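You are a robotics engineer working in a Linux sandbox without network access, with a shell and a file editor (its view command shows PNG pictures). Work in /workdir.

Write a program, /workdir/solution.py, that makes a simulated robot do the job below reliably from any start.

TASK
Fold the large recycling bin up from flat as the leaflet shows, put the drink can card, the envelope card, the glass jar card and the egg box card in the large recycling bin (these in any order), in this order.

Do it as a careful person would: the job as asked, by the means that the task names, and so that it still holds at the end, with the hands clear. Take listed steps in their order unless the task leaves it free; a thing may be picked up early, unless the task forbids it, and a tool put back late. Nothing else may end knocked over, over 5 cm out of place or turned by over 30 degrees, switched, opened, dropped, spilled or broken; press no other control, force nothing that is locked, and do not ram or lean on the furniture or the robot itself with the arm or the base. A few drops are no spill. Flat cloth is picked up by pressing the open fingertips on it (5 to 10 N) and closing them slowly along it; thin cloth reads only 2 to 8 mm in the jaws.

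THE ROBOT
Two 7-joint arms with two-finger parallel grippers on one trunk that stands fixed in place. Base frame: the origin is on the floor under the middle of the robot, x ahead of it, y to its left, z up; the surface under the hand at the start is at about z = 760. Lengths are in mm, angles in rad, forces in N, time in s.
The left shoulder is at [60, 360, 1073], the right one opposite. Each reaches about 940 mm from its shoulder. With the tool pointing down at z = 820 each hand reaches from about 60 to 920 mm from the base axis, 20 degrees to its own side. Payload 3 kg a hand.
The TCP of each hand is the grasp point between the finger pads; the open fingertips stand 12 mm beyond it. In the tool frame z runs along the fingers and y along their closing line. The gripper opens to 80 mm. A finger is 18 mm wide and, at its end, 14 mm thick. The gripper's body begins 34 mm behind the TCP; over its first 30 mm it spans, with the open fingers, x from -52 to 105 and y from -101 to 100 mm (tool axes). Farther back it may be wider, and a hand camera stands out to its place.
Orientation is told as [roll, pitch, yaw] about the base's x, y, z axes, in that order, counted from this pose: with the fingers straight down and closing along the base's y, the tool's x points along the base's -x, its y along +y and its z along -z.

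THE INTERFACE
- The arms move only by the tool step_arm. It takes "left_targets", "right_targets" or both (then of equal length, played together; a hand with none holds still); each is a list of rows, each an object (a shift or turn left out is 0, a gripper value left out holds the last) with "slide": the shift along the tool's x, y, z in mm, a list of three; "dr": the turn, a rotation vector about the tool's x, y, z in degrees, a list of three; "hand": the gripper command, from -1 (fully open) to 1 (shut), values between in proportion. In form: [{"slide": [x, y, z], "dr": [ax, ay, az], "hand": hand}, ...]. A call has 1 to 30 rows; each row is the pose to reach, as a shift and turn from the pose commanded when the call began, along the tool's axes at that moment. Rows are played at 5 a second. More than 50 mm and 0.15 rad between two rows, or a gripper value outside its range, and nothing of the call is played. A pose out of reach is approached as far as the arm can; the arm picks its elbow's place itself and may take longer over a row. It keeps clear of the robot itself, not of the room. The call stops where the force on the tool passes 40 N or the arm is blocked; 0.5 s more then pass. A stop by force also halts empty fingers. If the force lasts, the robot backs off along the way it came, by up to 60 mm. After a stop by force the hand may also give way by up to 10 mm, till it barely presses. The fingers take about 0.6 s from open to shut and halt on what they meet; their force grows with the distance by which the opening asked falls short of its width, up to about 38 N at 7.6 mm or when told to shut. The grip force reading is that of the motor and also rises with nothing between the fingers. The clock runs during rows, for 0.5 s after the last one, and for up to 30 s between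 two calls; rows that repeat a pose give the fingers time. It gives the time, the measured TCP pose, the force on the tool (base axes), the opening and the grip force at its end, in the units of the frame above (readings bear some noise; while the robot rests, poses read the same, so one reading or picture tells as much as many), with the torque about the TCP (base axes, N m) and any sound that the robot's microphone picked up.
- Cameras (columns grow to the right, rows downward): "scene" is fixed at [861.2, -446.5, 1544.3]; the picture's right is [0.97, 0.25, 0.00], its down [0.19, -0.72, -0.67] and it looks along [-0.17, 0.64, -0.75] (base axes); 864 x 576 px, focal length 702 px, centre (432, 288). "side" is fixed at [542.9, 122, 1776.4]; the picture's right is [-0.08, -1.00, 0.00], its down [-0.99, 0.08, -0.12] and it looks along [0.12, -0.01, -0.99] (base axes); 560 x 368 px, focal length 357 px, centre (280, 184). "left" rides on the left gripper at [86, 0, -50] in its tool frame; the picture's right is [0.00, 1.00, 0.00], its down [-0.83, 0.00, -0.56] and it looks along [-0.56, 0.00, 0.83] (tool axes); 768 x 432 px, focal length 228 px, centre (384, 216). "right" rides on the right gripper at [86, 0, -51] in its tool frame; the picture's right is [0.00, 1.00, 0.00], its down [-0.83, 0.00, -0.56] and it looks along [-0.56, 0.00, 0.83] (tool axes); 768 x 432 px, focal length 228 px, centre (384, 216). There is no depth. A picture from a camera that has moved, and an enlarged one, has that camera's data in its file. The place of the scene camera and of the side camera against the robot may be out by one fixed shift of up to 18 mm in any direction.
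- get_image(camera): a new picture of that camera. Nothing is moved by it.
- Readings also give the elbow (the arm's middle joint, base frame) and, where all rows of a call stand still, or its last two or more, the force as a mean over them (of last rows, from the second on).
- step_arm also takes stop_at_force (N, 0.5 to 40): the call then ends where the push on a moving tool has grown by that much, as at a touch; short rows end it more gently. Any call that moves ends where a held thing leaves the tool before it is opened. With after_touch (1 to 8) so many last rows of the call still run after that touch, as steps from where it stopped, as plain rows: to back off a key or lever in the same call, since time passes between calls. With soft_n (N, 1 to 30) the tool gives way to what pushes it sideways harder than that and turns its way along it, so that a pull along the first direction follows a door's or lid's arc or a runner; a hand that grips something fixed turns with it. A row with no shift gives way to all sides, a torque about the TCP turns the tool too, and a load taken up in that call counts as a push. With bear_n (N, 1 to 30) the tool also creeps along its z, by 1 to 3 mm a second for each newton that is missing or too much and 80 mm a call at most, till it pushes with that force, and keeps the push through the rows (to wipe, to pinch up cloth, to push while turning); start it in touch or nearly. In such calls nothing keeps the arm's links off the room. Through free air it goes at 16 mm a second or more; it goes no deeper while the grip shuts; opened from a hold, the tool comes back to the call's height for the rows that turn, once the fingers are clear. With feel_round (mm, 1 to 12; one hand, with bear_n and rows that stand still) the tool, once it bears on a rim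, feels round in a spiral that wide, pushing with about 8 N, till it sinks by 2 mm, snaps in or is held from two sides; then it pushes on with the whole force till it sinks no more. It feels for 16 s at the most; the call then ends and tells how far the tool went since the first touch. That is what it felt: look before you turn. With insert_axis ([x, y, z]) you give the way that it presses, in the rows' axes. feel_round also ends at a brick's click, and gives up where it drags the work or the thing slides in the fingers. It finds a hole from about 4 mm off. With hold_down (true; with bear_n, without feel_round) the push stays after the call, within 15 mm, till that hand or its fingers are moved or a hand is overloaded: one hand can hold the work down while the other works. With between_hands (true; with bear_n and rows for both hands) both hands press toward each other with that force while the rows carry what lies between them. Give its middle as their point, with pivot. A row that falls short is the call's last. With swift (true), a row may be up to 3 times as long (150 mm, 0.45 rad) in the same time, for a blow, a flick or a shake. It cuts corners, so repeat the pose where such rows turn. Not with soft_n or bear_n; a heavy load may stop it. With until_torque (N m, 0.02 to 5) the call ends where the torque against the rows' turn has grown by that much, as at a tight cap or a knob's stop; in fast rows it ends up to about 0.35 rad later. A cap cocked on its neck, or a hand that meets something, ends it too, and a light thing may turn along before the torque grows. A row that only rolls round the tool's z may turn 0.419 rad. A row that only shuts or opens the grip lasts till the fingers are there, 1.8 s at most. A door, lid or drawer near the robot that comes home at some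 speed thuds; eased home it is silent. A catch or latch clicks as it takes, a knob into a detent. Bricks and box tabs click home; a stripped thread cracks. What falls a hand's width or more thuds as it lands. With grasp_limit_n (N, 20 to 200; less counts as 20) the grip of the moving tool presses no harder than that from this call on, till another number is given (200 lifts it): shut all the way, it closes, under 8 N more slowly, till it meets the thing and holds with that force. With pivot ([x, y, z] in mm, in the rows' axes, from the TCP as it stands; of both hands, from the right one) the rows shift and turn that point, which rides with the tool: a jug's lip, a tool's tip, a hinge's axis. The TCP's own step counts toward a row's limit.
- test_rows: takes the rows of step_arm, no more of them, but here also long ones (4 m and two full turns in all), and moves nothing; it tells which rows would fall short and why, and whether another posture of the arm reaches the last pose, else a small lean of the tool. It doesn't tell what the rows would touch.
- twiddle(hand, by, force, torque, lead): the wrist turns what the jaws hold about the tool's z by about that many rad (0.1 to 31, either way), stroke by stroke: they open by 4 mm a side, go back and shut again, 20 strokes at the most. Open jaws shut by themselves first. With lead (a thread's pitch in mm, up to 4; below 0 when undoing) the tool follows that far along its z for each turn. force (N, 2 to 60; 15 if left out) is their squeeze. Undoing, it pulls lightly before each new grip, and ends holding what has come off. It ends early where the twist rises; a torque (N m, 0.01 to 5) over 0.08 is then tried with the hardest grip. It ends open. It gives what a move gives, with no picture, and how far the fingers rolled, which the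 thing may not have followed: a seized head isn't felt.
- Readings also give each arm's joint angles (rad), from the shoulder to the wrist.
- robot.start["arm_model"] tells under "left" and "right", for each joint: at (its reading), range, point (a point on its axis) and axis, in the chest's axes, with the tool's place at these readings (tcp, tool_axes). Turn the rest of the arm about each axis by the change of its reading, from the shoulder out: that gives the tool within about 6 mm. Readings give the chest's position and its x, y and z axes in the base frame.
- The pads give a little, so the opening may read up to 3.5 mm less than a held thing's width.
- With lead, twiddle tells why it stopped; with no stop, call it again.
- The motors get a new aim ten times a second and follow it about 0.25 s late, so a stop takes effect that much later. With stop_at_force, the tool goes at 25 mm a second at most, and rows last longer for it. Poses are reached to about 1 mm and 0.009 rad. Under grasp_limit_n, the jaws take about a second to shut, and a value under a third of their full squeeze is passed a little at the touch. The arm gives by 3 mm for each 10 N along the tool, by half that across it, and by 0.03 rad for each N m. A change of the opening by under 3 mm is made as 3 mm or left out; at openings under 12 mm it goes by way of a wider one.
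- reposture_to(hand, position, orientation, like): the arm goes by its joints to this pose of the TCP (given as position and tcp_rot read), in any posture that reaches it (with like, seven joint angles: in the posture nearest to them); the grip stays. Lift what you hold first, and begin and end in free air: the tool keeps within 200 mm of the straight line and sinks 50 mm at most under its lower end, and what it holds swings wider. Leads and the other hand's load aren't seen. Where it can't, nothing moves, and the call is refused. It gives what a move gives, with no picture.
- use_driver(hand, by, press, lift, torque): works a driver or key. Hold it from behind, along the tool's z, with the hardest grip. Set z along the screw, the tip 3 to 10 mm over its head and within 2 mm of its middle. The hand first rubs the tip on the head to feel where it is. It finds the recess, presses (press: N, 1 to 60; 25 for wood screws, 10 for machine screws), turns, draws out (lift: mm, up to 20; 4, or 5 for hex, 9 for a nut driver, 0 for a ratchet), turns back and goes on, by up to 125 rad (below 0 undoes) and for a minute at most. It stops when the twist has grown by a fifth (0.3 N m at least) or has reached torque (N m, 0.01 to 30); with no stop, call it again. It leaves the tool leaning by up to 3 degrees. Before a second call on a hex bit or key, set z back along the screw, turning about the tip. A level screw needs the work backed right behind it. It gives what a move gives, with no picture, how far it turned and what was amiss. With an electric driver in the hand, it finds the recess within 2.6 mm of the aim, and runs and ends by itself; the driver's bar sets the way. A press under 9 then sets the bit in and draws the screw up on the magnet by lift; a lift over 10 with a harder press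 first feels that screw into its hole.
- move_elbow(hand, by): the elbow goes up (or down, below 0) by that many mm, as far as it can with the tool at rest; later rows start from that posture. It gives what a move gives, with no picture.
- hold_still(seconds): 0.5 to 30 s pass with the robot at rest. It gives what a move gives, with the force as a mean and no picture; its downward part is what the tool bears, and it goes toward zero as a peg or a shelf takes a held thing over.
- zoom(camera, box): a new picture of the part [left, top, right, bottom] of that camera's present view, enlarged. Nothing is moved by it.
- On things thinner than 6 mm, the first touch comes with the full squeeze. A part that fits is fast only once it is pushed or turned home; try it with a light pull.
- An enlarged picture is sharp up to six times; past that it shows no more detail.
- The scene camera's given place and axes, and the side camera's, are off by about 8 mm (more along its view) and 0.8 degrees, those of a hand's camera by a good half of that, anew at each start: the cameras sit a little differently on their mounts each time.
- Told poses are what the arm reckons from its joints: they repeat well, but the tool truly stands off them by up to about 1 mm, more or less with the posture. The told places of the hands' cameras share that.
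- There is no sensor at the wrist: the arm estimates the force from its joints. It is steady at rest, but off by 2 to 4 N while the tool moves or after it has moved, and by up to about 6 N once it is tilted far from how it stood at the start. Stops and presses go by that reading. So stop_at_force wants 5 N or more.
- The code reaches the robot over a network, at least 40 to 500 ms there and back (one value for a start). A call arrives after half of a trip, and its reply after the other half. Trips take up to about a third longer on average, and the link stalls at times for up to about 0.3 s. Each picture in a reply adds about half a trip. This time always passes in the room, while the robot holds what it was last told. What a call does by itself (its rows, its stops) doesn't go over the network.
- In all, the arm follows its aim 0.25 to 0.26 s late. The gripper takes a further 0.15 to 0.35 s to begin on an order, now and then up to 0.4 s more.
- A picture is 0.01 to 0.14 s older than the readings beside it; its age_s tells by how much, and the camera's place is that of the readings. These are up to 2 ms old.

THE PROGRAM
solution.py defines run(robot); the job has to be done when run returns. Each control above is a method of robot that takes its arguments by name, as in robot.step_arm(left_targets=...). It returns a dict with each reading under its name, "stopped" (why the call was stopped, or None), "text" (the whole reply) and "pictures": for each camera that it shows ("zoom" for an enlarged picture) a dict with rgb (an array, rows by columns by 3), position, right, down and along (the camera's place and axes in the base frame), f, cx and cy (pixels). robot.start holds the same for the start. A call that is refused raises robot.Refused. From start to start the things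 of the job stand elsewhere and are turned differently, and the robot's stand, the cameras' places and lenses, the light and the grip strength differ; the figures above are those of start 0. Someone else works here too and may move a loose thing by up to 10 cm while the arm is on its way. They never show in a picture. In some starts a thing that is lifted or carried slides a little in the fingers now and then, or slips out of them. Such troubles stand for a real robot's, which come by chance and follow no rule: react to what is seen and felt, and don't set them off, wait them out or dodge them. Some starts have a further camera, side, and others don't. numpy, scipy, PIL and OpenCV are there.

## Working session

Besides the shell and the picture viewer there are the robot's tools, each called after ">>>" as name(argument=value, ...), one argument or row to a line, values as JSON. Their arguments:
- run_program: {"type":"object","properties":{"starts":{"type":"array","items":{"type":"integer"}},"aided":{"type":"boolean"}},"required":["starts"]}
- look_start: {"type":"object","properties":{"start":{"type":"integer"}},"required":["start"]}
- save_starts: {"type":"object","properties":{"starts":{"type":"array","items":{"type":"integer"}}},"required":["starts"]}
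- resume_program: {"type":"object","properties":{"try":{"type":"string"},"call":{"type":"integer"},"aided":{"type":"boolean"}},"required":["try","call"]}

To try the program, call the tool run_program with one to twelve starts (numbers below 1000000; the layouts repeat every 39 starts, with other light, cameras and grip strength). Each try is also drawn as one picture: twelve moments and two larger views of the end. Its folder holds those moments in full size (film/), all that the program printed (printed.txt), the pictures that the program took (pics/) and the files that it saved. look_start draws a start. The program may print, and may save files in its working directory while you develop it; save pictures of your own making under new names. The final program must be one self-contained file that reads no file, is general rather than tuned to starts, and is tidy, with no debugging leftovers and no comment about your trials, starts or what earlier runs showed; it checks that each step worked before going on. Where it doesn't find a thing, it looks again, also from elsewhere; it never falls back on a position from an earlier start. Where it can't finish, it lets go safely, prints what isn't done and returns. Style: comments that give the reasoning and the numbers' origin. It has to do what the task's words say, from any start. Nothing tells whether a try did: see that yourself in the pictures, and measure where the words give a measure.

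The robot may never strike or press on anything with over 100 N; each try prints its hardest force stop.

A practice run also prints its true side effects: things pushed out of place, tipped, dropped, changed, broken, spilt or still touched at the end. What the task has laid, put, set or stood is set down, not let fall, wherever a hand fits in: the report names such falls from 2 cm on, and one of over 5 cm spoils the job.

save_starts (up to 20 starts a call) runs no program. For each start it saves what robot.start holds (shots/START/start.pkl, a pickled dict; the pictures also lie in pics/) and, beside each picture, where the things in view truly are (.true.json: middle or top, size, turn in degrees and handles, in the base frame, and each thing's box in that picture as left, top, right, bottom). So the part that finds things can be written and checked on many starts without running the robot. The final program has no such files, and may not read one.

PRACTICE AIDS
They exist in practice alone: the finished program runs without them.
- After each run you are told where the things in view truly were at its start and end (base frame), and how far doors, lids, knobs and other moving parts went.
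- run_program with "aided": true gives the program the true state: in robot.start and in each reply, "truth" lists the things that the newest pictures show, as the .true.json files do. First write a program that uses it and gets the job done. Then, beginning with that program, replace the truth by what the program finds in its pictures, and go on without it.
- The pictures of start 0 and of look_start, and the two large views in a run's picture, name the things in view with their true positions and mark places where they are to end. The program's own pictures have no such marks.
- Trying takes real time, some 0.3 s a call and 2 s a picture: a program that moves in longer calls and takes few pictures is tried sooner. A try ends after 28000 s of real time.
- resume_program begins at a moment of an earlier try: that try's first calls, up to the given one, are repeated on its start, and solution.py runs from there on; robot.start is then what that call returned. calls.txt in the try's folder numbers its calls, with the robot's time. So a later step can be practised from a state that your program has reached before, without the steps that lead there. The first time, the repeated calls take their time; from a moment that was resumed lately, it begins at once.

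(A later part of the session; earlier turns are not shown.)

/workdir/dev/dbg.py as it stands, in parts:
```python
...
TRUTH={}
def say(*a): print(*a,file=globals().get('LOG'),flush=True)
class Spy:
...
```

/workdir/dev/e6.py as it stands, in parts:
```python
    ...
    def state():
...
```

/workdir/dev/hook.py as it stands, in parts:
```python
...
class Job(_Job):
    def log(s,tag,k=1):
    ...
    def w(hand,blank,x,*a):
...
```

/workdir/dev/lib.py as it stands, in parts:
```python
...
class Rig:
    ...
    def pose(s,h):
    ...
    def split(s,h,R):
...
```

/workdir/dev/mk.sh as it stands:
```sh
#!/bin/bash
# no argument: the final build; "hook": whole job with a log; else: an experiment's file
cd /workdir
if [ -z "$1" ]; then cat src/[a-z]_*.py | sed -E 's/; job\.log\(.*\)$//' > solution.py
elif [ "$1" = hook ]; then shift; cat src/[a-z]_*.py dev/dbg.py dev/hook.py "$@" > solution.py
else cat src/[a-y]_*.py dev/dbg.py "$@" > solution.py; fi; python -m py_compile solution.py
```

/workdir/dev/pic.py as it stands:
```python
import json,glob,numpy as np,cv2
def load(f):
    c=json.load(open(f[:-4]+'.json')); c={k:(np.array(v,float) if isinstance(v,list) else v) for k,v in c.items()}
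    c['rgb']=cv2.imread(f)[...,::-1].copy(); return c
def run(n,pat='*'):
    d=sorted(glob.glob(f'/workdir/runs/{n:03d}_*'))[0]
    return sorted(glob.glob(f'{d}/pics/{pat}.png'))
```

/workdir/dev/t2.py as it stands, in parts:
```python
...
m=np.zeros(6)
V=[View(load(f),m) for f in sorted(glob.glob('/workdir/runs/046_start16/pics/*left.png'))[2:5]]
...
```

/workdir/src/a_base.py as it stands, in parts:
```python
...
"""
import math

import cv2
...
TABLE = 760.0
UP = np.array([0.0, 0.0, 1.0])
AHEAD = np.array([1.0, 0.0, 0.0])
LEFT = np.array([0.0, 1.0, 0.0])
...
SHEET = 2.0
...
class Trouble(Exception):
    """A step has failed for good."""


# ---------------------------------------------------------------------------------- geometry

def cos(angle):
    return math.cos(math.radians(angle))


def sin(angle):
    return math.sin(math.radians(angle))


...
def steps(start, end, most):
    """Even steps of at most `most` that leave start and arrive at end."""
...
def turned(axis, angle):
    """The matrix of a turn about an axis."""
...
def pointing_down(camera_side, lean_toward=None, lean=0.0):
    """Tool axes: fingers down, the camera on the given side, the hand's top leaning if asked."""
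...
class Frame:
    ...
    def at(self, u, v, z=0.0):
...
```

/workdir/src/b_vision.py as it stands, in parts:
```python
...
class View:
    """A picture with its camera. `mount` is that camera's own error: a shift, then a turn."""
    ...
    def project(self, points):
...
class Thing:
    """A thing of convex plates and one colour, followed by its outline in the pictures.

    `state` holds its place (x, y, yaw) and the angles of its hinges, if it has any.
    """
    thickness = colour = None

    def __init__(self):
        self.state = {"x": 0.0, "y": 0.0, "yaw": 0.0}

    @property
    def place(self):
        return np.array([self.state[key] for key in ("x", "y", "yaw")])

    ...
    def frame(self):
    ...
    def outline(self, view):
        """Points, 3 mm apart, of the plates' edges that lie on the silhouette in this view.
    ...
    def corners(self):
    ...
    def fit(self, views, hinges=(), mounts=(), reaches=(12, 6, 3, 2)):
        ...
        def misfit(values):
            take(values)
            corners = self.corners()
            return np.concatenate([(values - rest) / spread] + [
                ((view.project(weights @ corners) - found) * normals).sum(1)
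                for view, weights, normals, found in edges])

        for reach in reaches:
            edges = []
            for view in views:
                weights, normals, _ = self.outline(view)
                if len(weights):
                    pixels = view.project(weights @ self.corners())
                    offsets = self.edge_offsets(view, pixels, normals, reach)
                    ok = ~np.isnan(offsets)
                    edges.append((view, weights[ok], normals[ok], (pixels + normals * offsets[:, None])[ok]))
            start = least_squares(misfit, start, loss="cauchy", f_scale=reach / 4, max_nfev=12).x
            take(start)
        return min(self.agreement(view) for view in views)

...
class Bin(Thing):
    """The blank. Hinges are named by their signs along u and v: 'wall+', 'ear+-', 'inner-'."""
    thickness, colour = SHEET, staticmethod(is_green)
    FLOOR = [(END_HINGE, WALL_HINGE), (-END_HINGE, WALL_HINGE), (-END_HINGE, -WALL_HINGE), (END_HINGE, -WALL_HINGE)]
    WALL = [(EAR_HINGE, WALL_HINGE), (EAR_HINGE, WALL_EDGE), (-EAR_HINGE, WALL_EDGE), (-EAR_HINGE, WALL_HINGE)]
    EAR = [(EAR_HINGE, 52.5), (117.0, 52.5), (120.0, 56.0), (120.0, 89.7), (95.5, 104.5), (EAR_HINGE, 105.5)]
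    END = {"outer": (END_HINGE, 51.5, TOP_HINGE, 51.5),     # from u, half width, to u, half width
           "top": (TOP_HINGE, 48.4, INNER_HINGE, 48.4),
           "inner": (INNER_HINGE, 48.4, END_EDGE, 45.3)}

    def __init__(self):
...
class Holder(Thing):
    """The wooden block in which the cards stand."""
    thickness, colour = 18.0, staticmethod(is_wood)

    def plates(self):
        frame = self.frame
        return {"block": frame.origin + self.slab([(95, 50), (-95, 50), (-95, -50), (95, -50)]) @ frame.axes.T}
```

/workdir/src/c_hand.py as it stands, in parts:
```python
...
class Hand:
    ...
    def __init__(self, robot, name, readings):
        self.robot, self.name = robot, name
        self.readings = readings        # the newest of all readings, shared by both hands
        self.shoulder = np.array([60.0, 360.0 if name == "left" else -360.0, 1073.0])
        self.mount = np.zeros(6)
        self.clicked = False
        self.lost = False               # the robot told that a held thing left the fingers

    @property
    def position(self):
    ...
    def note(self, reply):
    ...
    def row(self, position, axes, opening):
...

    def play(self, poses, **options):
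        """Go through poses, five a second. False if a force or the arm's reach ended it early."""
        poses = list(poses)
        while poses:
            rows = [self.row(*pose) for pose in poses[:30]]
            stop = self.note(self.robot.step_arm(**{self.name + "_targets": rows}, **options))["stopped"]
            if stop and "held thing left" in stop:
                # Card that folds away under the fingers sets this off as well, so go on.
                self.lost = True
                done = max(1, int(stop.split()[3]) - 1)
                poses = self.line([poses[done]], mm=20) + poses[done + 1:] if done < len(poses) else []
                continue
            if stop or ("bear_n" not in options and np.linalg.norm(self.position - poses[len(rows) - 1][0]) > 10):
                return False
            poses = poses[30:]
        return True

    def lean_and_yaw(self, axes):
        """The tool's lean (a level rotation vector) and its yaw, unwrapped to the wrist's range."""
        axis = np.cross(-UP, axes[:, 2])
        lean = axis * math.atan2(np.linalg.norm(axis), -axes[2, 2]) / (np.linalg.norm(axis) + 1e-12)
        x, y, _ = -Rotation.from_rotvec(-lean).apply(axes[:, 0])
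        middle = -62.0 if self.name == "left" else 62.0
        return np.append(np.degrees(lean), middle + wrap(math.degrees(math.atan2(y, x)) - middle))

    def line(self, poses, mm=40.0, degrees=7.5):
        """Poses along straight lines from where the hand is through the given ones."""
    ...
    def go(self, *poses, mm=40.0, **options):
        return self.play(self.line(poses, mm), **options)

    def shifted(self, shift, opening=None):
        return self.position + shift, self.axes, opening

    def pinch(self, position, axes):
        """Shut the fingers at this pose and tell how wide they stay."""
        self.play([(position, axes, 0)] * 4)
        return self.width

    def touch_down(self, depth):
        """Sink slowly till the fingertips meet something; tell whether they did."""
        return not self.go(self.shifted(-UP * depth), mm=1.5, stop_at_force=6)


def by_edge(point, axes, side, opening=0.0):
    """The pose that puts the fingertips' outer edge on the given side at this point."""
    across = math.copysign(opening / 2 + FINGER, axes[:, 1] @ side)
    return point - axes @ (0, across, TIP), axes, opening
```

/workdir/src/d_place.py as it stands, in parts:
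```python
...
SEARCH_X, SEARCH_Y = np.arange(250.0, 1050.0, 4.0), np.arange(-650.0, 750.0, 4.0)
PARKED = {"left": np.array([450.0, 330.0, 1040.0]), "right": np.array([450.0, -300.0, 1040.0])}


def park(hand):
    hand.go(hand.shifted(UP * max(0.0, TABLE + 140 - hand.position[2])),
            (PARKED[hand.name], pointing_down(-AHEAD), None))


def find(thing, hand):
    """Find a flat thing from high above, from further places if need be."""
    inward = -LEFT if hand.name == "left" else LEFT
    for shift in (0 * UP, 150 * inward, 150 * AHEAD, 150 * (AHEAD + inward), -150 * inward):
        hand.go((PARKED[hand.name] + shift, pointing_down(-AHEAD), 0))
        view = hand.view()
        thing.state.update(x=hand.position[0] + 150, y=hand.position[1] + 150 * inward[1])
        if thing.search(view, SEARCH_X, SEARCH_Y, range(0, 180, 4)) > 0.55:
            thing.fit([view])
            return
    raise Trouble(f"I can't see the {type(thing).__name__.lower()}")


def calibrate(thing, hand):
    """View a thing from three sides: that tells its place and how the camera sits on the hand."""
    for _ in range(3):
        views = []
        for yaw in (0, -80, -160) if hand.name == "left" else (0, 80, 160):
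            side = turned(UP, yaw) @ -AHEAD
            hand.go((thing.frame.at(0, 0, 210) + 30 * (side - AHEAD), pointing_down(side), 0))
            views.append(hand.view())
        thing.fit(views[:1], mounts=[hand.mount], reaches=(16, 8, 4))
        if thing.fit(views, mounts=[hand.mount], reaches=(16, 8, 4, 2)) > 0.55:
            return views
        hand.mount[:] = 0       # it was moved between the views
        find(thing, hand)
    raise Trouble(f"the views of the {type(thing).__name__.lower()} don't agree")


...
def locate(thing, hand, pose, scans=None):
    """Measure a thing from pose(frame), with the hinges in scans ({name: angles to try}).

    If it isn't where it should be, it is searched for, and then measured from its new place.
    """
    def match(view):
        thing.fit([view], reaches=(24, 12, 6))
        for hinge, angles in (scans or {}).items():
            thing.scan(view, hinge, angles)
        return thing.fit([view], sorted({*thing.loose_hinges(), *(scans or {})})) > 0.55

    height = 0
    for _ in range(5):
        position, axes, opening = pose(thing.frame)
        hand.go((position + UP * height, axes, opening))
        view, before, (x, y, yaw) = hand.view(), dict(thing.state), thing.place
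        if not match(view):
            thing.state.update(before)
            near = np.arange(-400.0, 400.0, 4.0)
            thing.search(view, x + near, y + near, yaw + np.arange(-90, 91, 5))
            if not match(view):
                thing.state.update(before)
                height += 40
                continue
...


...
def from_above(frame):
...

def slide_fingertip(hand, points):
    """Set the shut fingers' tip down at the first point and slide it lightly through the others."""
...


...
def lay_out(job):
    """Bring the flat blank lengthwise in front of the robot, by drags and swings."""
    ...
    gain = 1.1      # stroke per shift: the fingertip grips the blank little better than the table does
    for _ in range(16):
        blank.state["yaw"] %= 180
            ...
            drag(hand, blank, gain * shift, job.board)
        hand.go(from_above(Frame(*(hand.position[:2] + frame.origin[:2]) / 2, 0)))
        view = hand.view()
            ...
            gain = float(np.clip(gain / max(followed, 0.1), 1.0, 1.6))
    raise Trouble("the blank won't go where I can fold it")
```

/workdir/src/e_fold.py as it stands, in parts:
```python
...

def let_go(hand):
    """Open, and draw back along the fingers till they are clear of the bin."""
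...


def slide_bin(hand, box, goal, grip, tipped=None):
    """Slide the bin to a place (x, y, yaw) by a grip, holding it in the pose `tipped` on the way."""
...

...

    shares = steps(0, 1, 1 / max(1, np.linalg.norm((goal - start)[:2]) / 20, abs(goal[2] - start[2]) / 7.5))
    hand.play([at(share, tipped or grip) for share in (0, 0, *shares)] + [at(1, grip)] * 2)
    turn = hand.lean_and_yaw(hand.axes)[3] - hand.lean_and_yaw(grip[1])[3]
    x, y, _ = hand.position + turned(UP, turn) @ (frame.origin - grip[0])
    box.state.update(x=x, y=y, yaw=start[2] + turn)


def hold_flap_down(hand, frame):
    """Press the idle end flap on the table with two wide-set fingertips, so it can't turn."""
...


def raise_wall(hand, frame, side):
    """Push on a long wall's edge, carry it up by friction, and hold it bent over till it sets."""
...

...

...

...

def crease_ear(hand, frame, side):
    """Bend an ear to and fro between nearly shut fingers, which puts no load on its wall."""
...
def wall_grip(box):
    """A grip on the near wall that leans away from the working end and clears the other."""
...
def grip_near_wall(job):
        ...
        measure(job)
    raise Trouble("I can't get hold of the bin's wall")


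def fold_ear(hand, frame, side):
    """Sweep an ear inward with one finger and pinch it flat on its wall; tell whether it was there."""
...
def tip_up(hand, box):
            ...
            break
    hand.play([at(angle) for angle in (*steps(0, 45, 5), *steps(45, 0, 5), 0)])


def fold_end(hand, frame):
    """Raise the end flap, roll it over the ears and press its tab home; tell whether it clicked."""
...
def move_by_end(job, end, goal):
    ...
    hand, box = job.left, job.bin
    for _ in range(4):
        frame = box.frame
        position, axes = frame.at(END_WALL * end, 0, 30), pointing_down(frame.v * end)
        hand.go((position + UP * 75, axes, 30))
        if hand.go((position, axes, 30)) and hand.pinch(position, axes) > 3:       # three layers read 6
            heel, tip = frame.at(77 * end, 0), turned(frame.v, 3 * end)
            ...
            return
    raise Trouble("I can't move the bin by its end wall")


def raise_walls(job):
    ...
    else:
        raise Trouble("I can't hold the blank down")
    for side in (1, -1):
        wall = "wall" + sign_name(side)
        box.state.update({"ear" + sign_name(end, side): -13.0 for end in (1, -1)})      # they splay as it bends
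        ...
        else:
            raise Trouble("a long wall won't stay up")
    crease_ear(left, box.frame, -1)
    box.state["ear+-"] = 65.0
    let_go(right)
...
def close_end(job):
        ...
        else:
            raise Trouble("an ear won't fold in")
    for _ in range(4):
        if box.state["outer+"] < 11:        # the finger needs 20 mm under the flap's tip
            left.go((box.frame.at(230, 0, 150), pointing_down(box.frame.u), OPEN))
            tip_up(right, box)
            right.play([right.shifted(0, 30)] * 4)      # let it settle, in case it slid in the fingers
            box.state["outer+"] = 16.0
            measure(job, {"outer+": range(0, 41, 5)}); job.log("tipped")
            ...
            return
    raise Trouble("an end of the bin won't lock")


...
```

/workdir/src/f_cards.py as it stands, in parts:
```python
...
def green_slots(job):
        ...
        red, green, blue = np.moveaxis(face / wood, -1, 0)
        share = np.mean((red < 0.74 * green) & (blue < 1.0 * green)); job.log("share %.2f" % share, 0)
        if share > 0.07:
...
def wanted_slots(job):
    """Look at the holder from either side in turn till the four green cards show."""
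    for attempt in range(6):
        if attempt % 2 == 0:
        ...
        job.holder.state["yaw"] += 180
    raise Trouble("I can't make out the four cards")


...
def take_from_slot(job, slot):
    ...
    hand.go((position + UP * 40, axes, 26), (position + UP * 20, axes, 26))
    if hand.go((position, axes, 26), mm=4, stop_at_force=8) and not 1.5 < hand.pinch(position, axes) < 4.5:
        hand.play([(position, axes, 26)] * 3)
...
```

```bash
cd /workdir; python - <<'EOF'
p='src/b_vision.py'; s=open(p).read()
s=s.replace('''            return np.concatenate([(values - rest) / spread] + [
                ((view.project(weights @ corners) - found) * normals).sum(1)
                for view, weights, normals, found in edges])
''','''            misses = [((view.project(weights @ corners) - found) * normals).sum(1)
                      for view, weights, normals, found in edges]
            # Far misses are other things' edges, so they count for little more than near ones.
            return np.concatenate([(values - rest) / spread] + [reach / 4 * np.arctan(4 * miss / reach) for miss in misses])
''').replace('''least_squares(misfit, start, loss="cauchy", f_scale=reach / 4, max_nfev=12).x''','''least_squares(misfit, start, x_scale=spread, max_nfev=12).x''')
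open(p,'w').write(s)
p='src/d_place.py'; s=open(p).read()
s=s.replace('''    """View a thing from three sides: that tells its place and how the camera sits on the hand."""
    for _ in range(3):
        views = []
        for yaw in (0, -80, -160) if hand.name == "left" else (0, 80, 160):
            side = turned(UP, yaw) @ -AHEAD
            hand.go((thing.frame.at(0, 0, 210) + 30 * (side - AHEAD), pointing_down(side), 0))
''','''    """View a thing from three sides: that tells its place and how the camera sits on the hand.

    The hand also steps aside between them, or a twisted camera would look like a twisted thing.
    """
    for _ in range(3):
        views = []
        for yaw, aside in ((0, -50), (-80, 50), (-160, -50)):
            side = turned(UP, yaw * hand.outward[1]) @ -AHEAD
            hand.go((thing.frame.at(0, 0, 210) + 30 * (side - AHEAD) + aside * hand.outward, pointing_down(side), 0))
''')
s=s.replace('''PARKED = {"left": np.array([450.0, 330.0, 1040.0]), "right": np.array([450.0, -300.0, 1040.0])}


def park(hand):
    hand.go(hand.shifted(UP * max(0.0, TABLE + 140 - hand.position[2])),
            (PARKED[hand.name], pointing_down(-AHEAD), None))
''','''

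def park(hand):
    """Out of the other arm's way, high over the room between the robot and the table."""
    hand.go(hand.shifted(UP * max(0.0, TABLE + 140 - hand.position[2])),
            (370 * AHEAD + 520 * hand.outward + 1040 * UP, pointing_down(-AHEAD), None))
''')
s=s.replace('''    inward = -LEFT if hand.name == "left" else LEFT
    for shift in (0 * UP, 150 * inward, 150 * AHEAD, 150 * (AHEAD + inward), -150 * inward):
        hand.go((PARKED[hand.name] + shift, pointing_down(-AHEAD), 0))
        view = hand.view()
        thing.state.update(x=hand.position[0] + 150, y=hand.position[1] + 150 * inward[1])
''','''    for ahead, aside in ((480, 300), (480, 170), (630, 300), (630, 170), (480, 450)):
        hand.go((ahead * AHEAD + aside * hand.outward + 1040 * UP, pointing_down(-AHEAD), 0))
        view = hand.view()
        thing.state.update(x=ahead + 150.0, y=(aside - 120) * hand.outward[1])
''')
open(p,'w').write(s)
p='src/c_hand.py'; s=open(p).read()
s=s.replace('''        self.shoulder = np.array([60.0, 360.0 if name == "left" else -360.0, 1073.0])
''','''        self.outward = LEFT if name == "left" else -LEFT
        self.shoulder = 60 * AHEAD + 360 * self.outward + 1073 * UP
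''').replace('''middle = -62.0 if self.name == "left" else 62.0''','''middle = -62 * self.outward[1]''')
open(p,'w').write(s)
EOF
cat > dev/t3.py <<'EOF'
exec(open('/workdir/dev/v.py').read())
def cam(pos,ax):
    return dict(rgb=np.zeros((432,768,3)),position=pos+ax@[86,0,-50],right=ax@[0,1,0],down=ax@[-.829,0,-.559],along=ax@[-.559,0,.829],f=228,cx=384,cy=216)
for T in (Bin,Holder):
 for sides in ((0,0,0),(-50,50,-50),(50,-50,50),(-60,0,60)):
    b=T(); b.state.update(x=600,y=200,yaw=90); m=np.zeros(6); V=[]
    for yaw,a in zip((0,-80,-160),sides):
        side=turned(UP,yaw)@-AHEAD; V.append(View(cam(b.frame.at(0,0,210)+30*(side-AHEAD)+a*LEFT,pointing_down(side)),m))
    O=[b.outline(v) for v in V]
    def res(p):
        b.state.update(x=p[0],y=p[1],yaw=p[2]); m[:]=p[3:]
        return np.concatenate([(v.project(w@b.corners())*n).sum(1) for v,(w,n,_) in zip(V,O)])
    p=np.array([600,200,90,0,0,0,0,0,0.]); J=np.array([(res(p+1e-3*e)-res(p))/1e-3 for e in np.eye(9)]).T
    print(T.__name__,sides,len(J),np.sqrt(np.diag(np.linalg.inv(J.T@J+np.diag(1/np.array([10,10,10,4,4,4,.5,.5,.5])**2)))))
EOF
python dev/t3.py; python dev/t2.py | tail -8 | cut -c1-100 | grep -v '^\[0\|^ 0'
```

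```text
Bin (0, 0, 0) 967 [0.06 0.27 0.49 1.03 0.34 0.1  0.06 0.27 0.4 ]
Bin (-50, 50, -50) 985 [0.08 0.09 0.08 0.47 0.3  0.1  0.06 0.08 0.06]
Bin (50, -50, 50) 932 [0.08 0.09 0.08 0.31 0.38 0.1  0.07 0.05 0.07]
Bin (-60, 0, 60) 974 [0.06 0.08 0.18 0.51 0.42 0.16 0.07 0.11 0.15]
Holder (0, 0, 0) 564 [0.08 0.27 0.49 1.32 0.82 0.21 0.16 0.31 0.42]
Holder (-50, 50, -50) 564 [0.1  0.12 0.11 0.85 0.63 0.2  0.13 0.16 0.09]
Holder (50, -50, 50) 564 [0.1  0.1  0.11 0.56 0.88 0.19 0.17 0.1  0.1 ]
Holder (-60, 0, 60) 564 [0.08 0.1  0.21 0.87 1.   0.3  0.18 0.17 0.19]
0.7876106194690266 [721.94 261.78 150.67] [3.32 6.22 0.74 0.06 0.26 0.01]
(np.float64(581.0), np.float64(900.0))
```

```bash
cd /workdir; python - <<'EOF'
p='src/a_base.py'; s=open(p).read()
s=s.replace('''    """A step has failed for good."""
''','''    """A step has failed for good."""


class Halted(Trouble):
    """A move has ended early: by a force, at the arm's reach, or as its load slipped out."""


def attempts(count, failure):
    """Loop so many times; a loop that isn't left by then has failed."""
    yield from range(count)
    raise Trouble(failure)
''').replace("import math\n","import functools\nimport math\n")
open(p,'w').write(s)

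p='src/c_hand.py'; s=open(p).read()
s=s.replace("        self.lost = False               # the robot told that a held thing left the fingers\n","")
a=s.index("    def play(self"); b=s.index("    def lean_and_yaw(")
s=s[:a]+'''    def play(self, poses, holding=False, **options):
        """Go through poses, five a second."""
        poses = list(poses)
        while poses:
            poses[:1] = self.line(poses[:1], mm=48, degrees=8.5)     # the most that a row may do
            rows = [self.row(*pose) for pose in poses[:30]]
            stop = self.note(self.robot.step_arm(**{self.name + "_targets": rows}, **options))["stopped"]
            if stop and "held thing left" in stop and not holding:
                # Card that folds away under the fingers sets this off as well, so go on.
                poses = poses[max(1, int(stop.split()[3]) - 1):]
            elif stop:
                raise Halted(f"the {self.name} hand was {stop}")
            elif "bear_n" not in options and np.linalg.norm(self.position - poses[len(rows) - 1][0]) > 10:
                raise Halted(f"the {self.name} hand fell short")
            else:
                poses = poses[30:]

'''+s[b:]
s=s.replace('''        return self.play(self.line(poses, mm), **options)
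''','''        self.play(self.line(poses, mm), **options)

    def approach(self, *poses, **options):
        """Go as far as the hand can; tell whether it arrived."""
        try:
            self.go(*poses, **options)
        except Halted:
            return False
        return True
''').replace("return not self.go(self.shifted(-UP * depth)","return not self.approach(self.shifted(-UP * depth)")
s=s.replace('''

def by_edge(''','''
    def let_go(self):
        """Open, and draw back along the fingers till they are clear of the bin."""
        self.approach(*[self.shifted(0, max(self.width, 36))] * 3)
        self.approach(self.shifted(-90 * self.axes[:, 2]))


def backs_off(step):
    """If the hand is halted in this step it lets go, and the step gives None."""
    @functools.wraps(step)
    def guarded(hand, *arguments):
        try:
            return step(hand, *arguments)
        except Halted:
            hand.let_go()
            return None
    return guarded


def by_edge(''')
open(p,'w').write(s)

p='src/d_place.py'; s=open(p).read()
s=s.replace("    hand.go(hand.shifted(UP * max(0.0, TABLE + 140 - hand.position[2])),\n            (370","    hand.approach(hand.shifted(UP * max(0.0, TABLE + 140 - hand.position[2])),\n                  (370")
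s=s.replace("hand.go((ahead * AHEAD","hand.approach((ahead * AHEAD")
s=s.replace("            hand.go((thing.frame.at(0, 0, 210) + 30 * (side - AHEAD) + aside * hand.outward, pointing_down(side), 0))","            position = thing.frame.at(0, 0, 210) + 30 * (side - AHEAD) + aside * hand.outward\n            hand.approach((position, pointing_down(side), 0))")
s=s.replace('''    for _ in range(3):
        views = []''','''    for _ in attempts(3, f"my views of the {thing.name} don't agree"):
        views = []''').replace('''    raise Trouble(f"the views of the {type(thing).__name__.lower()} don't agree")\n''','')
s=s.replace('''{type(thing).__name__.lower()}''','{thing.name}')
s=s.replace('''    for _ in range(5):
        position, axes, opening = pose(thing.frame)
        hand.go((''','''    for _ in attempts(5, f"I have lost sight of the {thing.name}"):
        position, axes, opening = pose(thing.frame)
        hand.approach((''').replace('''    raise Trouble(f"I have lost sight of the {thing.name}")\n''','')
s=s.replace("def slide_fingertip(","@backs_off\ndef slide_fingertip(")
s=s.replace("    for _ in range(16):",'''    for _ in attempts(16, "the blank won't go where I can fold it"):''').replace('''    raise Trouble("the blank won't go where I can fold it")\n''','')
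s=s.replace("hand.go(from_above(","hand.approach(from_above(")
open(p,'w').write(s)

p='src/b_vision.py'; s=open(p).read()
s=s.replace("    thickness = colour = None","    name = thickness = colour = None")
s=s.replace("    thickness, colour = SHEET, staticmethod(is_green)",'    name, thickness, colour = "bin", SHEET, staticmethod(is_green)')
s=s.replace("    thickness, colour = 18.0, staticmethod(is_wood)",'    name, thickness, colour = "card holder", 18.0, staticmethod(is_wood)')
open(p,'w').write(s)

p='src/e_fold.py'; s=open(p).read()
a=s.index("def let_go("); b=s.index("def slide_bin(")
s=s[:a]+s[b:]
for f in ("slide_bin","hold_flap_down","raise_wall","crease_ear","fold_ear","tip_up","fold_end"):
    s=s.replace("def %s("%f,"@backs_off\ndef %s("%f)
import re
s=re.sub(r"let_go\((\w+)\)",r"\1.let_go()",s)
s=s.replace('''    hand.play([at(share, tipped or grip) for share in (0, 0, *shares)] + [at(1, grip)] * 2)
    turn = hand.lean_and_yaw(hand.axes)[3] - hand.lean_and_yaw(grip[1])[3]
    x, y, _ = hand.position + turned(UP, turn) @ (frame.origin - grip[0])
    box.state.update(x=x, y=y, yaw=start[2] + turn)
''','''    try:
        hand.play([at(share, tipped or grip) for share in (0, 0, *shares)] + [at(1, grip)] * 2, holding=True)
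    finally:        # the bin has come as far as the hand has
        turn = hand.lean_and_yaw(hand.axes)[3] - hand.lean_and_yaw(grip[1])[3]
        x, y, _ = hand.position + turned(UP, turn) @ (frame.origin - grip[0])
        box.state.update(x=x, y=y, yaw=start[2] + turn)
''')
s=s.replace("hand.play([at(angle) for angle in (*steps(0, 45, 5), *steps(45, 0, 5), 0)])","hand.play([at(angle) for angle in (*steps(0, 45, 5), *steps(45, 0, 5), 0)], holding=True)\n    hand.play([hand.shifted(0, 30)] * 4)        # let it settle, in case it slid in the fingers")
s=s.replace("            right.play([right.shifted(0, 30)] * 4)      # let it settle, in case it slid in the fingers\n","")
s=s.replace('''    for _ in range(3):
        position, axes = wall_grip(job.bin)
        if np.linalg.norm(hand.position - position) > 12:
            hand.go(hand.shifted(UP * max(0.0, TABLE + 105 - hand.position[2]), 40), (position + UP * 60, axes, 40))
        if hand.go((position, axes, 40)) and hand.pinch(position, axes) > 0.7:     # the wall reads 1.5''','''    for _ in attempts(3, "I can't get hold of the bin's wall"):
        position, axes = wall_grip(job.bin)
        if np.linalg.norm(hand.position - position) > 12:
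            hand.go(hand.shifted(UP * max(0.0, TABLE + 105 - hand.position[2]), 40), (position + UP * 60, axes, 40))
        if hand.approach((position, axes, 40), mm=15) and hand.pinch(position, axes) > 0.7:     # the wall reads 1.5''').replace('''    raise Trouble("I can't get hold of the bin's wall")\n''','')
s=s.replace('''    for _ in range(4):
        frame = box.frame
''','''    for _ in attempts(4, "I can't move the bin by its end wall"):
        frame = box.frame
''').replace('''    raise Trouble("I can't move the bin by its end wall")\n''','').replace("if hand.go((position, axes, 30)) and","if hand.approach((position, axes, 30), mm=15) and")
s=s.replace('''    for _ in range(3):
        lay_out(job)''','''    for _ in attempts(3, "I can't hold the blank down"):
        lay_out(job)''').replace('''    else:
        raise Trouble("I can't hold the blank down")
''','')
s=s.replace('''        for _ in range(3):
            raise_wall(''','''        for _ in attempts(3, "a long wall won't stay up"):
            raise_wall(''').replace('''        else:
            raise Trouble("a long wall won't stay up")
''','')
s=s.replace('''        for _ in range(3):
            doubled''','''        for _ in attempts(3, "an ear won't fold in"):
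            doubled''').replace('''        else:
            raise Trouble("an ear won't fold in")
''','')
s=s.replace('''    for _ in range(4):
        if box.state["outer+"]''','''    for _ in attempts(5, "an end of the bin won't lock"):
        if box.state["outer+"]''').replace('''    raise Trouble("an end of the bin won't lock")\n''','')
open(p,'w').write(s)

p='src/f_cards.py'; s=open(p).read()
s=s.replace("    for attempt in range(6):",'''    for attempt in attempts(6, "I can't make out the four cards"):''').replace('''    raise Trouble("I can't make out the four cards")\n''','')
s=s.replace("if hand.go((position, axes, 26), mm=4","if hand.approach((position, axes, 26), mm=4")
s=s.replace('; job.log("share %.2f" % share, 0)','; say("share %.2f" % share, end=" ")')
open(p,'w').write(s)
p='dev/dbg.py'; s=open(p).read()
s=s.replace("def say(*a): print(*a,file=globals().get('LOG'),flush=True)","def say(*a,**k): print(*a,file=globals().get('LOG'),flush=True,**k)")
open(p,'w').write(s)
p='dev/mk.sh'; s=open(p).read()
s=s.replace("'s/; job\\.log\\(.*\\)$//'","'s/; (job\\.log|say)\\(.*\\)$//'")
open(p,'w').write(s)
EOF
grep -n "def let_go" -A5 src/c_hand.py; dev/mk.sh hook
```

```text
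124:    def let_go(self):
125-        """Open, and draw back along the fingers till they are clear of the bin."""
126-        self.approach(*[self.shifted(0, max(self.width, 36))] * 3)
127-        self.approach(self.shifted(-90 * self.axes[:, 2]))
128-
129-
```

>>> run_program(
  starts=[16,11,0,5],
  aided=true,
)

```text
start 16: the program ran to its end; ended at 150 s after 84 calls; force stops 0; side effects: none; picture: runs/047_start16/film.png
truly, at the start (base frame, mm): large recycling bin middle [722.0, 261.0, 761.0], turned -29.0 degrees; drink can card middle [680.0, 16.0, 786.0], turned -100.0 degrees; large recycling bin top [724.0, 264.0, 762.0], turned -29.0 degrees; envelope card middle [664.0, -74.0, 786.0], turned -100.0 degrees; glass jar card middle [731.0, -16.0, 786.0], turned -100.0 degrees; egg box card middle [716.0, -106.0, 786.0], turned -100.0 degrees; sweet wrapper card middle [656.0, -120.0, 786.0], turned -100.0 degrees; large recycling bin left front ear middle [600.0, 239.0, 761.0], turned to -0.0 degrees (shut 90.0, open 0.0); large recycling bin left inner wall middle [577.0, 341.0, 761.0], turned to 0.0 degrees (shut 90.0, open 0.0); glue tube card middle [723.0, -61.0, 786.0], turned -100.0 degrees; large recycling bin left wall top middle [604.0, 327.0, 761.0], turned to -0.0 degrees (shut 90.0, open 0.0); large recycling bin left outer wall middle [630.0, 312.0, 761.0], turned to -0.0 degrees (shut 90.0, open 0.0); card holder middle [696.0, -56.0, 769.0], turned -100.0 degrees; tea bag card middle [672.0, -29.0, 786.0], turned -100.0 degrees; large recycling bin front wall middle [683.0, 191.0, 761.0], turned to -0.0 degrees (shut 90.0, open 0.0); large recycling bin left back ear middle [676.0, 375.0, 761.0],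 turned to -0.0 degrees (shut 90.0, open 0.0)
truly, at the end (base frame, mm): large recycling bin middle [657.0, 313.0, 761.0], turned -90.0 degrees; drink can card middle [680.0, 16.0, 786.0], turned -100.0 degrees; large recycling bin top [661.0, 313.0, 762.0], turned -90.0 degrees; envelope card middle [664.0, -74.0, 786.0], turned -100.0 degrees; glass jar card middle [731.0, -16.0, 786.0], turned -100.0 degrees; egg box card middle [716.0, -106.0, 786.0], turned -100.0 degrees; large recycling bin left front ear middle [578.0, 408.0, 761.0], turned to 0.1 degrees (shut 90.0, open 0.0); large recycling bin left inner wall middle [655.0, 478.0, 761.0], turned to 0.0 degrees (shut 90.0, open 0.0); large recycling bin front wall middle [577.0, 312.0, 761.0], turned to 0.2 degrees (shut 90.0, open 0.0); large recycling bin left wall top middle [656.0, 448.0, 761.0], turned to 0.0 degrees (shut 90.0, open 0.0); large recycling bin left outer wall middle [656.0, 418.0, 761.0], turned to 0.0 degrees (shut 90.0, open 0.0)
truly, parts that move: large recycling bin left front ear turns from 90 (shut) to 0 (open) degrees: -0 at the start, -0 to 0.1 on the way, 0.1 at the end; large recycling bin left inner wall turns from 90 (shut) to 0 (open) degrees: 0 at the start, 0 to 0 on the way, 0 at the end; large recycling bin left wall top turns from 90 (shut) to 0 (open) degrees: -0 at the start, -0 to -0 on the way, 0 at the end; large recycling bin left outer wall turns from 90 (shut) to 0 (open) degrees: -0 at the start, -0 to -0 on the way, 0 at the end; large recycling bin front wall turns from 90 (shut) to 0 (open) degrees: -0 at the start, -0 to 0.3 on the way, 0.2 at the end; large recycling bin left back ear turns from 90 (shut) to 0 (open) degrees: -0 at the start, -0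 to 0.2 on the way, 0.2 at the end; large recycling bin back wall turns from 90 (shut) to 0 (open) degrees: -0 at the start, -0 to 0.3 on the way, 0.2 at the end; large recycling bin right front ear turns from 90 (shut) to 0 (open) degrees: 0 at the start, 0 to 0.2 on the way, 0.2 at the end
Not done: I can't hold the blank down

start 11: the program ran to its end; ended at 130 s after 72 calls; force stops 0; side effects: none; picture: runs/047_start11/film.png
truly, at the start (base frame, mm): large recycling bin middle [520.0, 258.0, 761.0], turned 78.0 degrees; drink can card middle [619.0, -52.0, 786.0], turned 88.0 degrees; large recycling bin top [516.0, 259.0, 762.0], turned 78.0 degrees; envelope card middle [622.0, 40.0, 786.0], turned 88.0 degrees; glass jar card middle [564.0, -27.0, 786.0], turned 88.0 degrees; egg box card middle [567.0, 65.0, 786.0], turned 88.0 degrees; large recycling bin right front ear middle [616.0, 335.0, 761.0], turned to -0.0 degrees (shut 90.0, open 0.0); large recycling bin right wall top middle [548.0, 390.0, 761.0], turned to -0.0 degrees (shut 90.0, open 0.0); large recycling bin right outer wall middle [542.0, 360.0, 761.0], turned to 0.0 degrees (shut 90.0, open 0.0); large recycling bin right inner wall middle [555.0, 420.0, 761.0], turned to -0.0 degrees (shut 90.0, open 0.0); large recycling bin right back ear middle [464.0, 368.0, 761.0], turned to -0.0 degrees (shut 90.0, open 0.0); large recycling bin front wall middle [598.0, 241.0, 761.0], turned to -0.0 degrees (shut 90.0, open 0.0); tea bag card middle [621.0, -6.0, 786.0], turned 88.0 degrees; glue tube card middle [566.0, 19.0, 786.0], turned 88.0 degrees; banana peel card middle [745.0, 325.0, 762.0], turned -59.0 degrees; large recycling bin back wall middle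 [442.0, 275.0, 761.0], turned to -0.0 degrees (shut 90.0, open 0.0)
truly, at the end (base frame, mm): large recycling bin middle [461.0, 372.0, 761.0], turned 89.0 degrees; drink can card middle [619.0, -52.0, 786.0], turned 88.0 degrees; large recycling bin top [457.0, 372.0, 762.0], turned 89.0 degrees; envelope card middle [622.0, 40.0, 786.0], turned 88.0 degrees; glass jar card middle [564.0, -27.0, 786.0], turned 88.0 degrees; egg box card middle [567.0, 65.0, 786.0], turned 88.0 degrees; large recycling bin right back ear middle [384.0, 469.0, 761.0], turned to 0.2 degrees (shut 90.0, open 0.0); large recycling bin right wall top middle [463.0, 507.0, 761.0], turned to -0.0 degrees (shut 90.0, open 0.0); large recycling bin right inner wall middle [463.0, 537.0, 761.0], turned to 0.0 degrees (shut 90.0, open 0.0); large recycling bin right outer wall middle [462.0, 476.0, 761.0], turned to 0.0 degrees (shut 90.0, open 0.0); large recycling bin back wall middle [381.0, 373.0, 761.0], turned to 0.3 degrees (shut 90.0, open 0.0); large recycling bin right front ear middle [540.0, 466.0, 761.0], turned to 0.1 degrees (shut 90.0, open 0.0); large recycling bin front wall middle [540.0, 371.0, 761.0], turned to 0.2 degrees (shut 90.0, open 0.0); large recycling bin left back ear middle [381.0, 278.0, 761.0], turned to 0.1 degrees (shut 90.0, open 0.0); large recycling bin left outer wall middle [459.0, 267.0, 761.0], turned to -0.0 degrees (shut 90.0, open 0.0); large recycling bin left front ear middle [537.0, 275.0, 761.0], turned to 0.1 degrees (shut 90.0, open 0.0)
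truly, parts that move: large recycling bin right front ear turns from 90 (shut) to 0 (open) degrees: -0 at the start, -0 to 0.1 on the way, 0.1 at the end; large recycling bin right wall top turns from 90 (shut) to 0 (open) degrees: -0 at the start, -0 to -0 on the way, -0 at the end; large recycling bin right outer wall turns from 90 (shut) to 0 (open) degrees: 0 at the start, 0 to 0 on the way, 0 at the end; large recycling bin right inner wall turns from 90 (shut) to 0 (open) degrees: -0 at the start, -0 to -0 on the way, 0 at the end; large recycling bin right back ear turns from 90 (shut) to 0 (open) degrees: -0 at the start, -0 to 0.2 on the way, 0.2 at the end; large recycling bin front wall turns from 90 (shut) to 0 (open) degrees: -0 at the start, -0 to 0.2 on the way, 0.2 at the end; large recycling bin back wall turns from 90 (shut) to 0 (open) degrees: -0 at the start, -0 to 0.3 on the way, 0.3 at the end; large recycling bin left front ear turns from 90 (shut) to 0 (open) degrees: -0 at the start, -0 to 0.1 on the way, 0.1 at the end
Not done: I can't hold the blank down

start 0: the program ran to its end; ended at 170 s after 84 calls; force stops 0; side effects: none; picture: runs/047_start0/film.png
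truly, at the start (base frame, mm): large recycling bin middle [644.0, 284.0, 761.0], turned 23.0 degrees; drink can card middle [608.0, -171.0, 786.0], turned 82.0 degrees; large recycling bin top [642.0, 288.0, 762.0], turned 23.0 degrees; envelope card middle [621.0, -80.0, 786.0], turned 82.0 degrees; glass jar card middle [555.0, -141.0, 786.0], turned 82.0 degrees; egg box card middle [568.0, -49.0, 786.0], turned 82.0 degrees; large recycling bin left back ear middle [526.0, 318.0, 761.0], turned to 0.0 degrees (shut 90.0, open 0.0); large recycling bin left outer wall middle [548.0, 243.0, 761.0], turned to 0.0 degrees (shut 90.0, open 0.0); large recycling bin left wall top middle [519.0, 231.0, 761.0], turned to 0.0 degrees (shut 90.0, open 0.0); large recycling bin back wall middle [613.0, 357.0, 761.0], turned to 0.0 degrees (shut 90.0, open 0.0); large recycling bin left inner wall middle [491.0, 220.0, 761.0], turned to 0.0 degrees (shut 90.0, open 0.0); large recycling bin left front ear middle [586.0, 175.0, 761.0], turned to -0.0 degrees (shut 90.0, open 0.0); large recycling bin front wall middle [675.0, 211.0, 761.0], turned to 0.0 degrees (shut 90.0, open 0.0); large recycling bin right back ear middle [702.0, 393.0, 761.0], turned to -0.0 degrees (shut 90.0, open 0.0); large recycling bin right outer wall middle [740.0, 324.0, 761.0], turned to 0.0 degrees (shut 90.0, open 0.0); tea bag card middle [614.0, -126.0, 786.0], turned 82.0 degrees
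truly, at the end (base frame, mm): large recycling bin middle [499.0, 260.0, 761.0], turned 89.0 degrees; drink can card middle [608.0, -171.0, 786.0], turned 82.0 degrees; large recycling bin top [495.0, 260.0, 762.0], turned 89.0 degrees; envelope card middle [621.0, -80.0, 786.0], turned 82.0 degrees; glass jar card middle [555.0, -141.0, 786.0], turned 82.0 degrees; egg box card middle [568.0, -49.0, 786.0], turned 82.0 degrees; large recycling bin right inner wall middle [502.0, 425.0, 761.0], turned to 0.0 degrees (shut 90.0, open 0.0); large recycling bin right back ear middle [423.0, 357.0, 761.0], turned to 0.1 degrees (shut 90.0, open 0.0); large recycling bin right wall top middle [502.0, 395.0, 761.0], turned to -0.0 degrees (shut 90.0, open 0.0); large recycling bin right outer wall middle [501.0, 364.0, 761.0], turned to -0.0 degrees (shut 90.0, open 0.0); large recycling bin back wall middle [419.0, 261.0, 761.0], turned to 0.2 degrees (shut 90.0, open 0.0); large recycling bin right front ear middle [579.0, 354.0, 761.0], turned to 0.7 degrees (shut 90.0, open 0.0); large recycling bin front wall middle [579.0, 258.0, 761.0], turned to 0.2 degrees (shut 90.0, open 0.0)
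truly, parts that move: large recycling bin left back ear turns from 90 (shut) to 0 (open) degrees: 0 at the start, 0 to 0.2 on the way, 0.2 at the end; large recycling bin left outer wall turns from 90 (shut) to 0 (open) degrees: 0 at the start, 0 to 0 on the way, 0 at the end; large recycling bin left wall top turns from 90 (shut) to 0 (open) degrees: 0 at the start, 0 to 0 on the way, 0 at the end; large recycling bin back wall turns from 90 (shut) to 0 (open) degrees: 0 at the start, 0 to 0.2 on the way, 0.2 at the end; large recycling bin left inner wall turns from 90 (shut) to 0 (open) degrees: 0 at the start, 0 to 0 on the way, 0 at the end; large recycling bin left front ear turns from 90 (shut) to 0 (open) degrees: -0 at the start, -0 to 0.2 on the way, 0.1 at the end; large recycling bin front wall turns from 90 (shut) to 0 (open) degrees: 0 at the start, 0 to 0.4 on the way, 0.2 at the end; large recycling bin right back ear turns from 90 (shut) to 0 (open) degrees: -0 at the start, -0 to 0.1 on the way, 0.1 at the end
Not done: I can't hold the blank down

start 5: the program ran to its end; ended at 109 s after 60 calls; force stops 1, the hardest at 42 N; side effects: none; picture: runs/047_start5/film.png
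truly, at the start (base frame, mm): large recycling bin middle [752.0, 119.0, 761.0], turned -80.0 degrees; drink can card middle [637.0, -321.0, 786.0], turned 7.0 degrees; large recycling bin top [756.0, 120.0, 762.0], turned -80.0 degrees; envelope card middle [728.0, -310.0, 786.0], turned 7.0 degrees; glass jar card middle [653.0, -262.0, 786.0], turned 7.0 degrees; egg box card middle [744.0, -252.0, 786.0], turned 7.0 degrees; large recycling bin left front ear middle [659.0, 199.0, 761.0], turned to -0.0 degrees (shut 90.0, open 0.0); large recycling bin front wall middle [674.0, 105.0, 761.0], turned to -0.0 degrees (shut 90.0, open 0.0); tea bag card middle [682.0, -315.0, 786.0], turned 7.0 degrees; large recycling bin left outer wall middle [734.0, 222.0, 761.0], turned to 0.0 degrees (shut 90.0, open 0.0); large recycling bin left wall top middle [728.0, 252.0, 761.0], turned to -0.0 degrees (shut 90.0, open 0.0); glue tube card middle [699.0, -257.0, 786.0], turned 7.0 degrees; large recycling bin right front ear middle [692.0, 11.0, 761.0], turned to -0.0 degrees (shut 90.0, open 0.0); large recycling bin left inner wall middle [723.0, 282.0, 761.0], turned to -0.0 degrees (shut 90.0, open 0.0); card holder middle [702.0, -285.0, 769.0], turned 7.0 degrees; sweet wrapper card middle [774.0, -305.0, 786.0], turned 7.0 degrees
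truly, at the end (base frame, mm): large recycling bin middle [674.0, 185.0, 761.0], turned -84.0 degrees; drink can card middle [637.0, -321.0, 786.0], turned 7.0 degrees; large recycling bin top [678.0, 185.0, 762.0], turned -84.0 degrees; envelope card middle [728.0, -310.0, 786.0], turned 7.0 degrees; glass jar card middle [653.0, -262.0, 786.0], turned 7.0 degrees; egg box card middle [744.0, -252.0, 786.0], turned 7.0 degrees; large recycling bin left front ear middle [586.0, 271.0, 761.0], turned to 0.2 degrees (shut 90.0, open 0.0); large recycling bin left inner wall middle [656.0, 349.0, 761.0], turned to 0.0 degrees (shut 90.0, open 0.0)
truly, parts that move: large recycling bin left front ear turns from 90 (shut) to 0 (open) degrees: -0 at the start, -0 to 0.2 on the way, 0.2 at the end; large recycling bin front wall turns from 90 (shut) to 0 (open) degrees: -0 at the start, -0 to 0.2 on the way, 0.2 at the end; large recycling bin left outer wall turns from 90 (shut) to 0 (open) degrees: 0 at the start, 0 to 0 on the way, 0 at the end; large recycling bin left wall top turns from 90 (shut) to 0 (open) degrees: -0 at the start, -0 to -0 on the way, 0 at the end; large recycling bin right front ear turns from 90 (shut) to 0 (open) degrees: -0 at the start, -0 to 0.2 on the way, 0.2 at the end; large recycling bin left inner wall turns from 90 (shut) to 0 (open) degrees: -0 at the start, -0 to -0 on the way, 0 at the end; large recycling bin left back ear turns from 90 (shut) to 0 (open) degrees: 0 at the start, 0 to 0.2 on the way, 0.2 at the end; large recycling bin right outer wall turns from 90 (shut) to 0 (open) degrees: 0 at the start, 0 to 0.1 on the way, 0.1 at the end
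Not done: I can't hold the blank down
```

```bash
cd /workdir; for s in 16 11 0 5; do echo == $s; cut -c1-170 runs/047_start$s/log.txt | grep -v '^      ' | head -14; done
```

```text
== 16
survey 581 900 t=12 l [713.  216.5 969.8] F=[-0.6  1.5 -0.6] w=0.0 r [ 479.7 -300.1 1040.2] F=[ 0.5 -1.   1.8] w=0.0
t=12 x=722.1 y=261.4 yaw=150.5 -> drag [-46.1   0.    0. ]
t=22 x=678.3 y=261.9 yaw=150.2 -> drag [ 2.2 90.7  0. ]
t=31 x=685.3 y=344.3 yaw=150.2 -> swing -50.0
t=45 x=625.9 y=317.6 yaw=103.1 -> drag [60.3 -7.4  0. ]
t=54 x=675.7 y=310.7 yaw=103.0 -> swing -13.003389325134961
  [t=77 right hand out of reach, approached as far as the arm can: row 13 (row 13: the arm would meet the other arm; short by 24.0 mm and 0.07 rad)]
held t=82 l [656.4 423.6 910.4] F=[-1.7 -0.2 -0.8] w=79.6 r [650.6 135.5 980.5] F=[ 0.8 -1.2  2.7] w=76.6
  [t=104 right hand out of reach, approached as far as the arm can: row 19 (row 19: the arm would meet the other arm; short by 21.0 mm and 0.052 rad)]
held t=109 l [657.9 423.7 910.8] F=[-2.8 -0.4 -0.3] w=80.1 r [649.8 135.9 978.1] F=[ 0.7 -1.9 -0.6] w=76.6
  [t=131 right hand out of reach, approached as far as the arm can: row 19 (row 19: the arm would meet the other arm; short by 21.0 mm and 0.052 rad)]
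held t=137 l [657.5 423.7 912.1] F=[-2.6  0.6  0.1] w=80.1 r [649.4 137.3 979.7] F=[ 1.1 -1.8  0.9] w=76.6
== 11
survey 379 702 t=12 l [516.9 212.6 969.5] F=[ 1.3  0.7 -1. ] w=0.0 r [ 479.8 -299.4 1039.9] F=[0.9 0.  0.2] w=0.0
t=12 x=519.7 y=258.7 yaw=78.2 -> drag [-46.9 122.2   0. ]
t=25 x=484.7 y=359.3 yaw=75.0 -> swing 14.994080156498839
t=35 x=464.0 y=356.1 yaw=89.5 -> drag [-3.6 19.   0. ]
  [t=59 right hand out of reach, approached as far as the arm can: row 14 (row 14: the arm would meet the other arm; short by 23.0 mm and 0.07 rad)]
  [t=61 right hand out of reach, approached as far as the arm can: row 1 (row 1: the arm would meet the other arm; short by 9.0 mm and 0.0 rad)]
held t=64 l [460.8 483.  909.5] F=[-1.1 -2.6  0.2] w=79.9 r [458.8 196.8 911.8] F=[ 1.6 -0.9 -0.3] w=76.2
  [t=86 right hand out of reach, approached as far as the arm can: row 20 (row 20: the arm would meet the other arm; short by 21.0 mm and 0.052 rad)]
  [t=88 right hand out of reach, approached as far as the arm can: row 2 (row 2: the arm would meet the other arm; short by 19.0 mm and 0.0 rad)]
held t=91 l [463.  483.5 910.8] F=[ 0.1  0.3 -0.8] w=79.9 r [455.8 197.3 929.1] F=[0.5 0.2 1.2] w=76.2
  [t=113 right hand out of reach, approached as far as the arm can: row 20 (row 20: the arm would meet the other arm; short by 21.0 mm and 0.052 rad)]
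held t=118 l [462.7 483.3 911.5] F=[-1.6 -0.8  1. ] w=79.9 r [454.7 194.3 977.3] F=[ 0.2  0.1 -0.3] w=76.2
== 0
survey 430 750 t=13 l [640.3 244.4 971.6] F=[-1.1  0.9  1. ] w=0.0 r [ 480.2 -299.4 1040.1] F=[1.6 2.2 0.5] w=0.0
t=13 x=643.3 y=284.6 yaw=23.3 -> drag [-121.1   -0.     0. ]
t=27 x=548.2 y=283.6 yaw=22.9 -> drag [-19.3 -53.9   0. ]
t=38 x=538.5 y=247.1 yaw=23.0 -> swing 50.0
t=53 x=483.2 y=278.8 yaw=70.2 -> drag [ 83.9 -30.6   0. ]
t=65 x=526.4 y=262.4 yaw=70.4 -> swing 19.61196984636753
  [t=92 right hand out of reach, approached as far as the arm can: row 12 (row 12: the arm would meet the other arm; short by 23.0 mm and 0.087 rad)]
held t=97 l [502.4 369.8 911.2] F=[ 0.9 -1.   1.3] w=79.6 r [494.5  81.2 982.4] F=[2.9 0.5 0. ] w=76.1
  [t=122 right hand out of reach, approached as far as the arm can: row 17 (row 17: the arm would meet the other arm; short by 19.0 mm and 0.052 rad)]
held t=128 l [501.2 371.1 911. ] F=[ 0.2 -1.4  1.3] w=80.0 r [490.7  84.  980.1] F=[-0.4 -0.2  0. ] w=76.1
  [t=152 right hand out of reach, approached as far as the arm can: row 17 (row 17: the arm would meet the other arm; short by 22.0 mm and 0.052 rad)]
held t=157 l [501.6 370.5 912.4] F=[ 0.  -1.1  1.1] w=79.8 r [492.5  81.3 978.8] F=[1.4 1.  0.7] w=76.1
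== 5
survey 579 899 t=12 l [754.9  80.  970.5] F=[ 2.4  0.5 -2.1] w=0.0 r [ 479.7 -300.2 1040. ] F=[-2.   1.1  1.8] w=0.0
t=12 x=751.5 y=119.1 yaw=99.8 -> drag [-84.9  70.5   0. ]
  [t=38 right hand out of reach, approached as far as the arm can: row 13 (row 13: the arm would meet the other arm; short by 31.0 mm and 0.122 rad)]
  [STOP t=41 stopped in row 3 (left hand): the force on the tool passed its limit at 42 N (th]
held t=44 l [659.2 301.1 914. ] F=[ 3.7 -1.9 -1.2] w=79.9 r [671.2   0.4 959.9] F=[-1.  -1.  -0.1] w=75.6
  [t=65 right hand out of reach, approached as far as the arm can: row 17 (row 17: the arm would meet the other arm; short by 29.0 mm and 0.07 rad)]
held t=70 l [662.4 294.6 910.7] F=[ 2.8 -1.7 -3.3] w=79.5 r [675.    5.1 983.3] F=[ 1.1 -1.6 -1.7] w=75.6
  [t=92 right hand out of reach, approached as far as the arm can: row 17 (row 17: the arm would meet the other arm; short by 30.0 mm and 0.07 rad)]
held t=97 l [660.3 293.6 910.6] F=[ 2.4 -0.2  2.2] w=79.9 r [675.4   3.3 982.9] F=[-0.4  0.5  0.2] w=75.6
```

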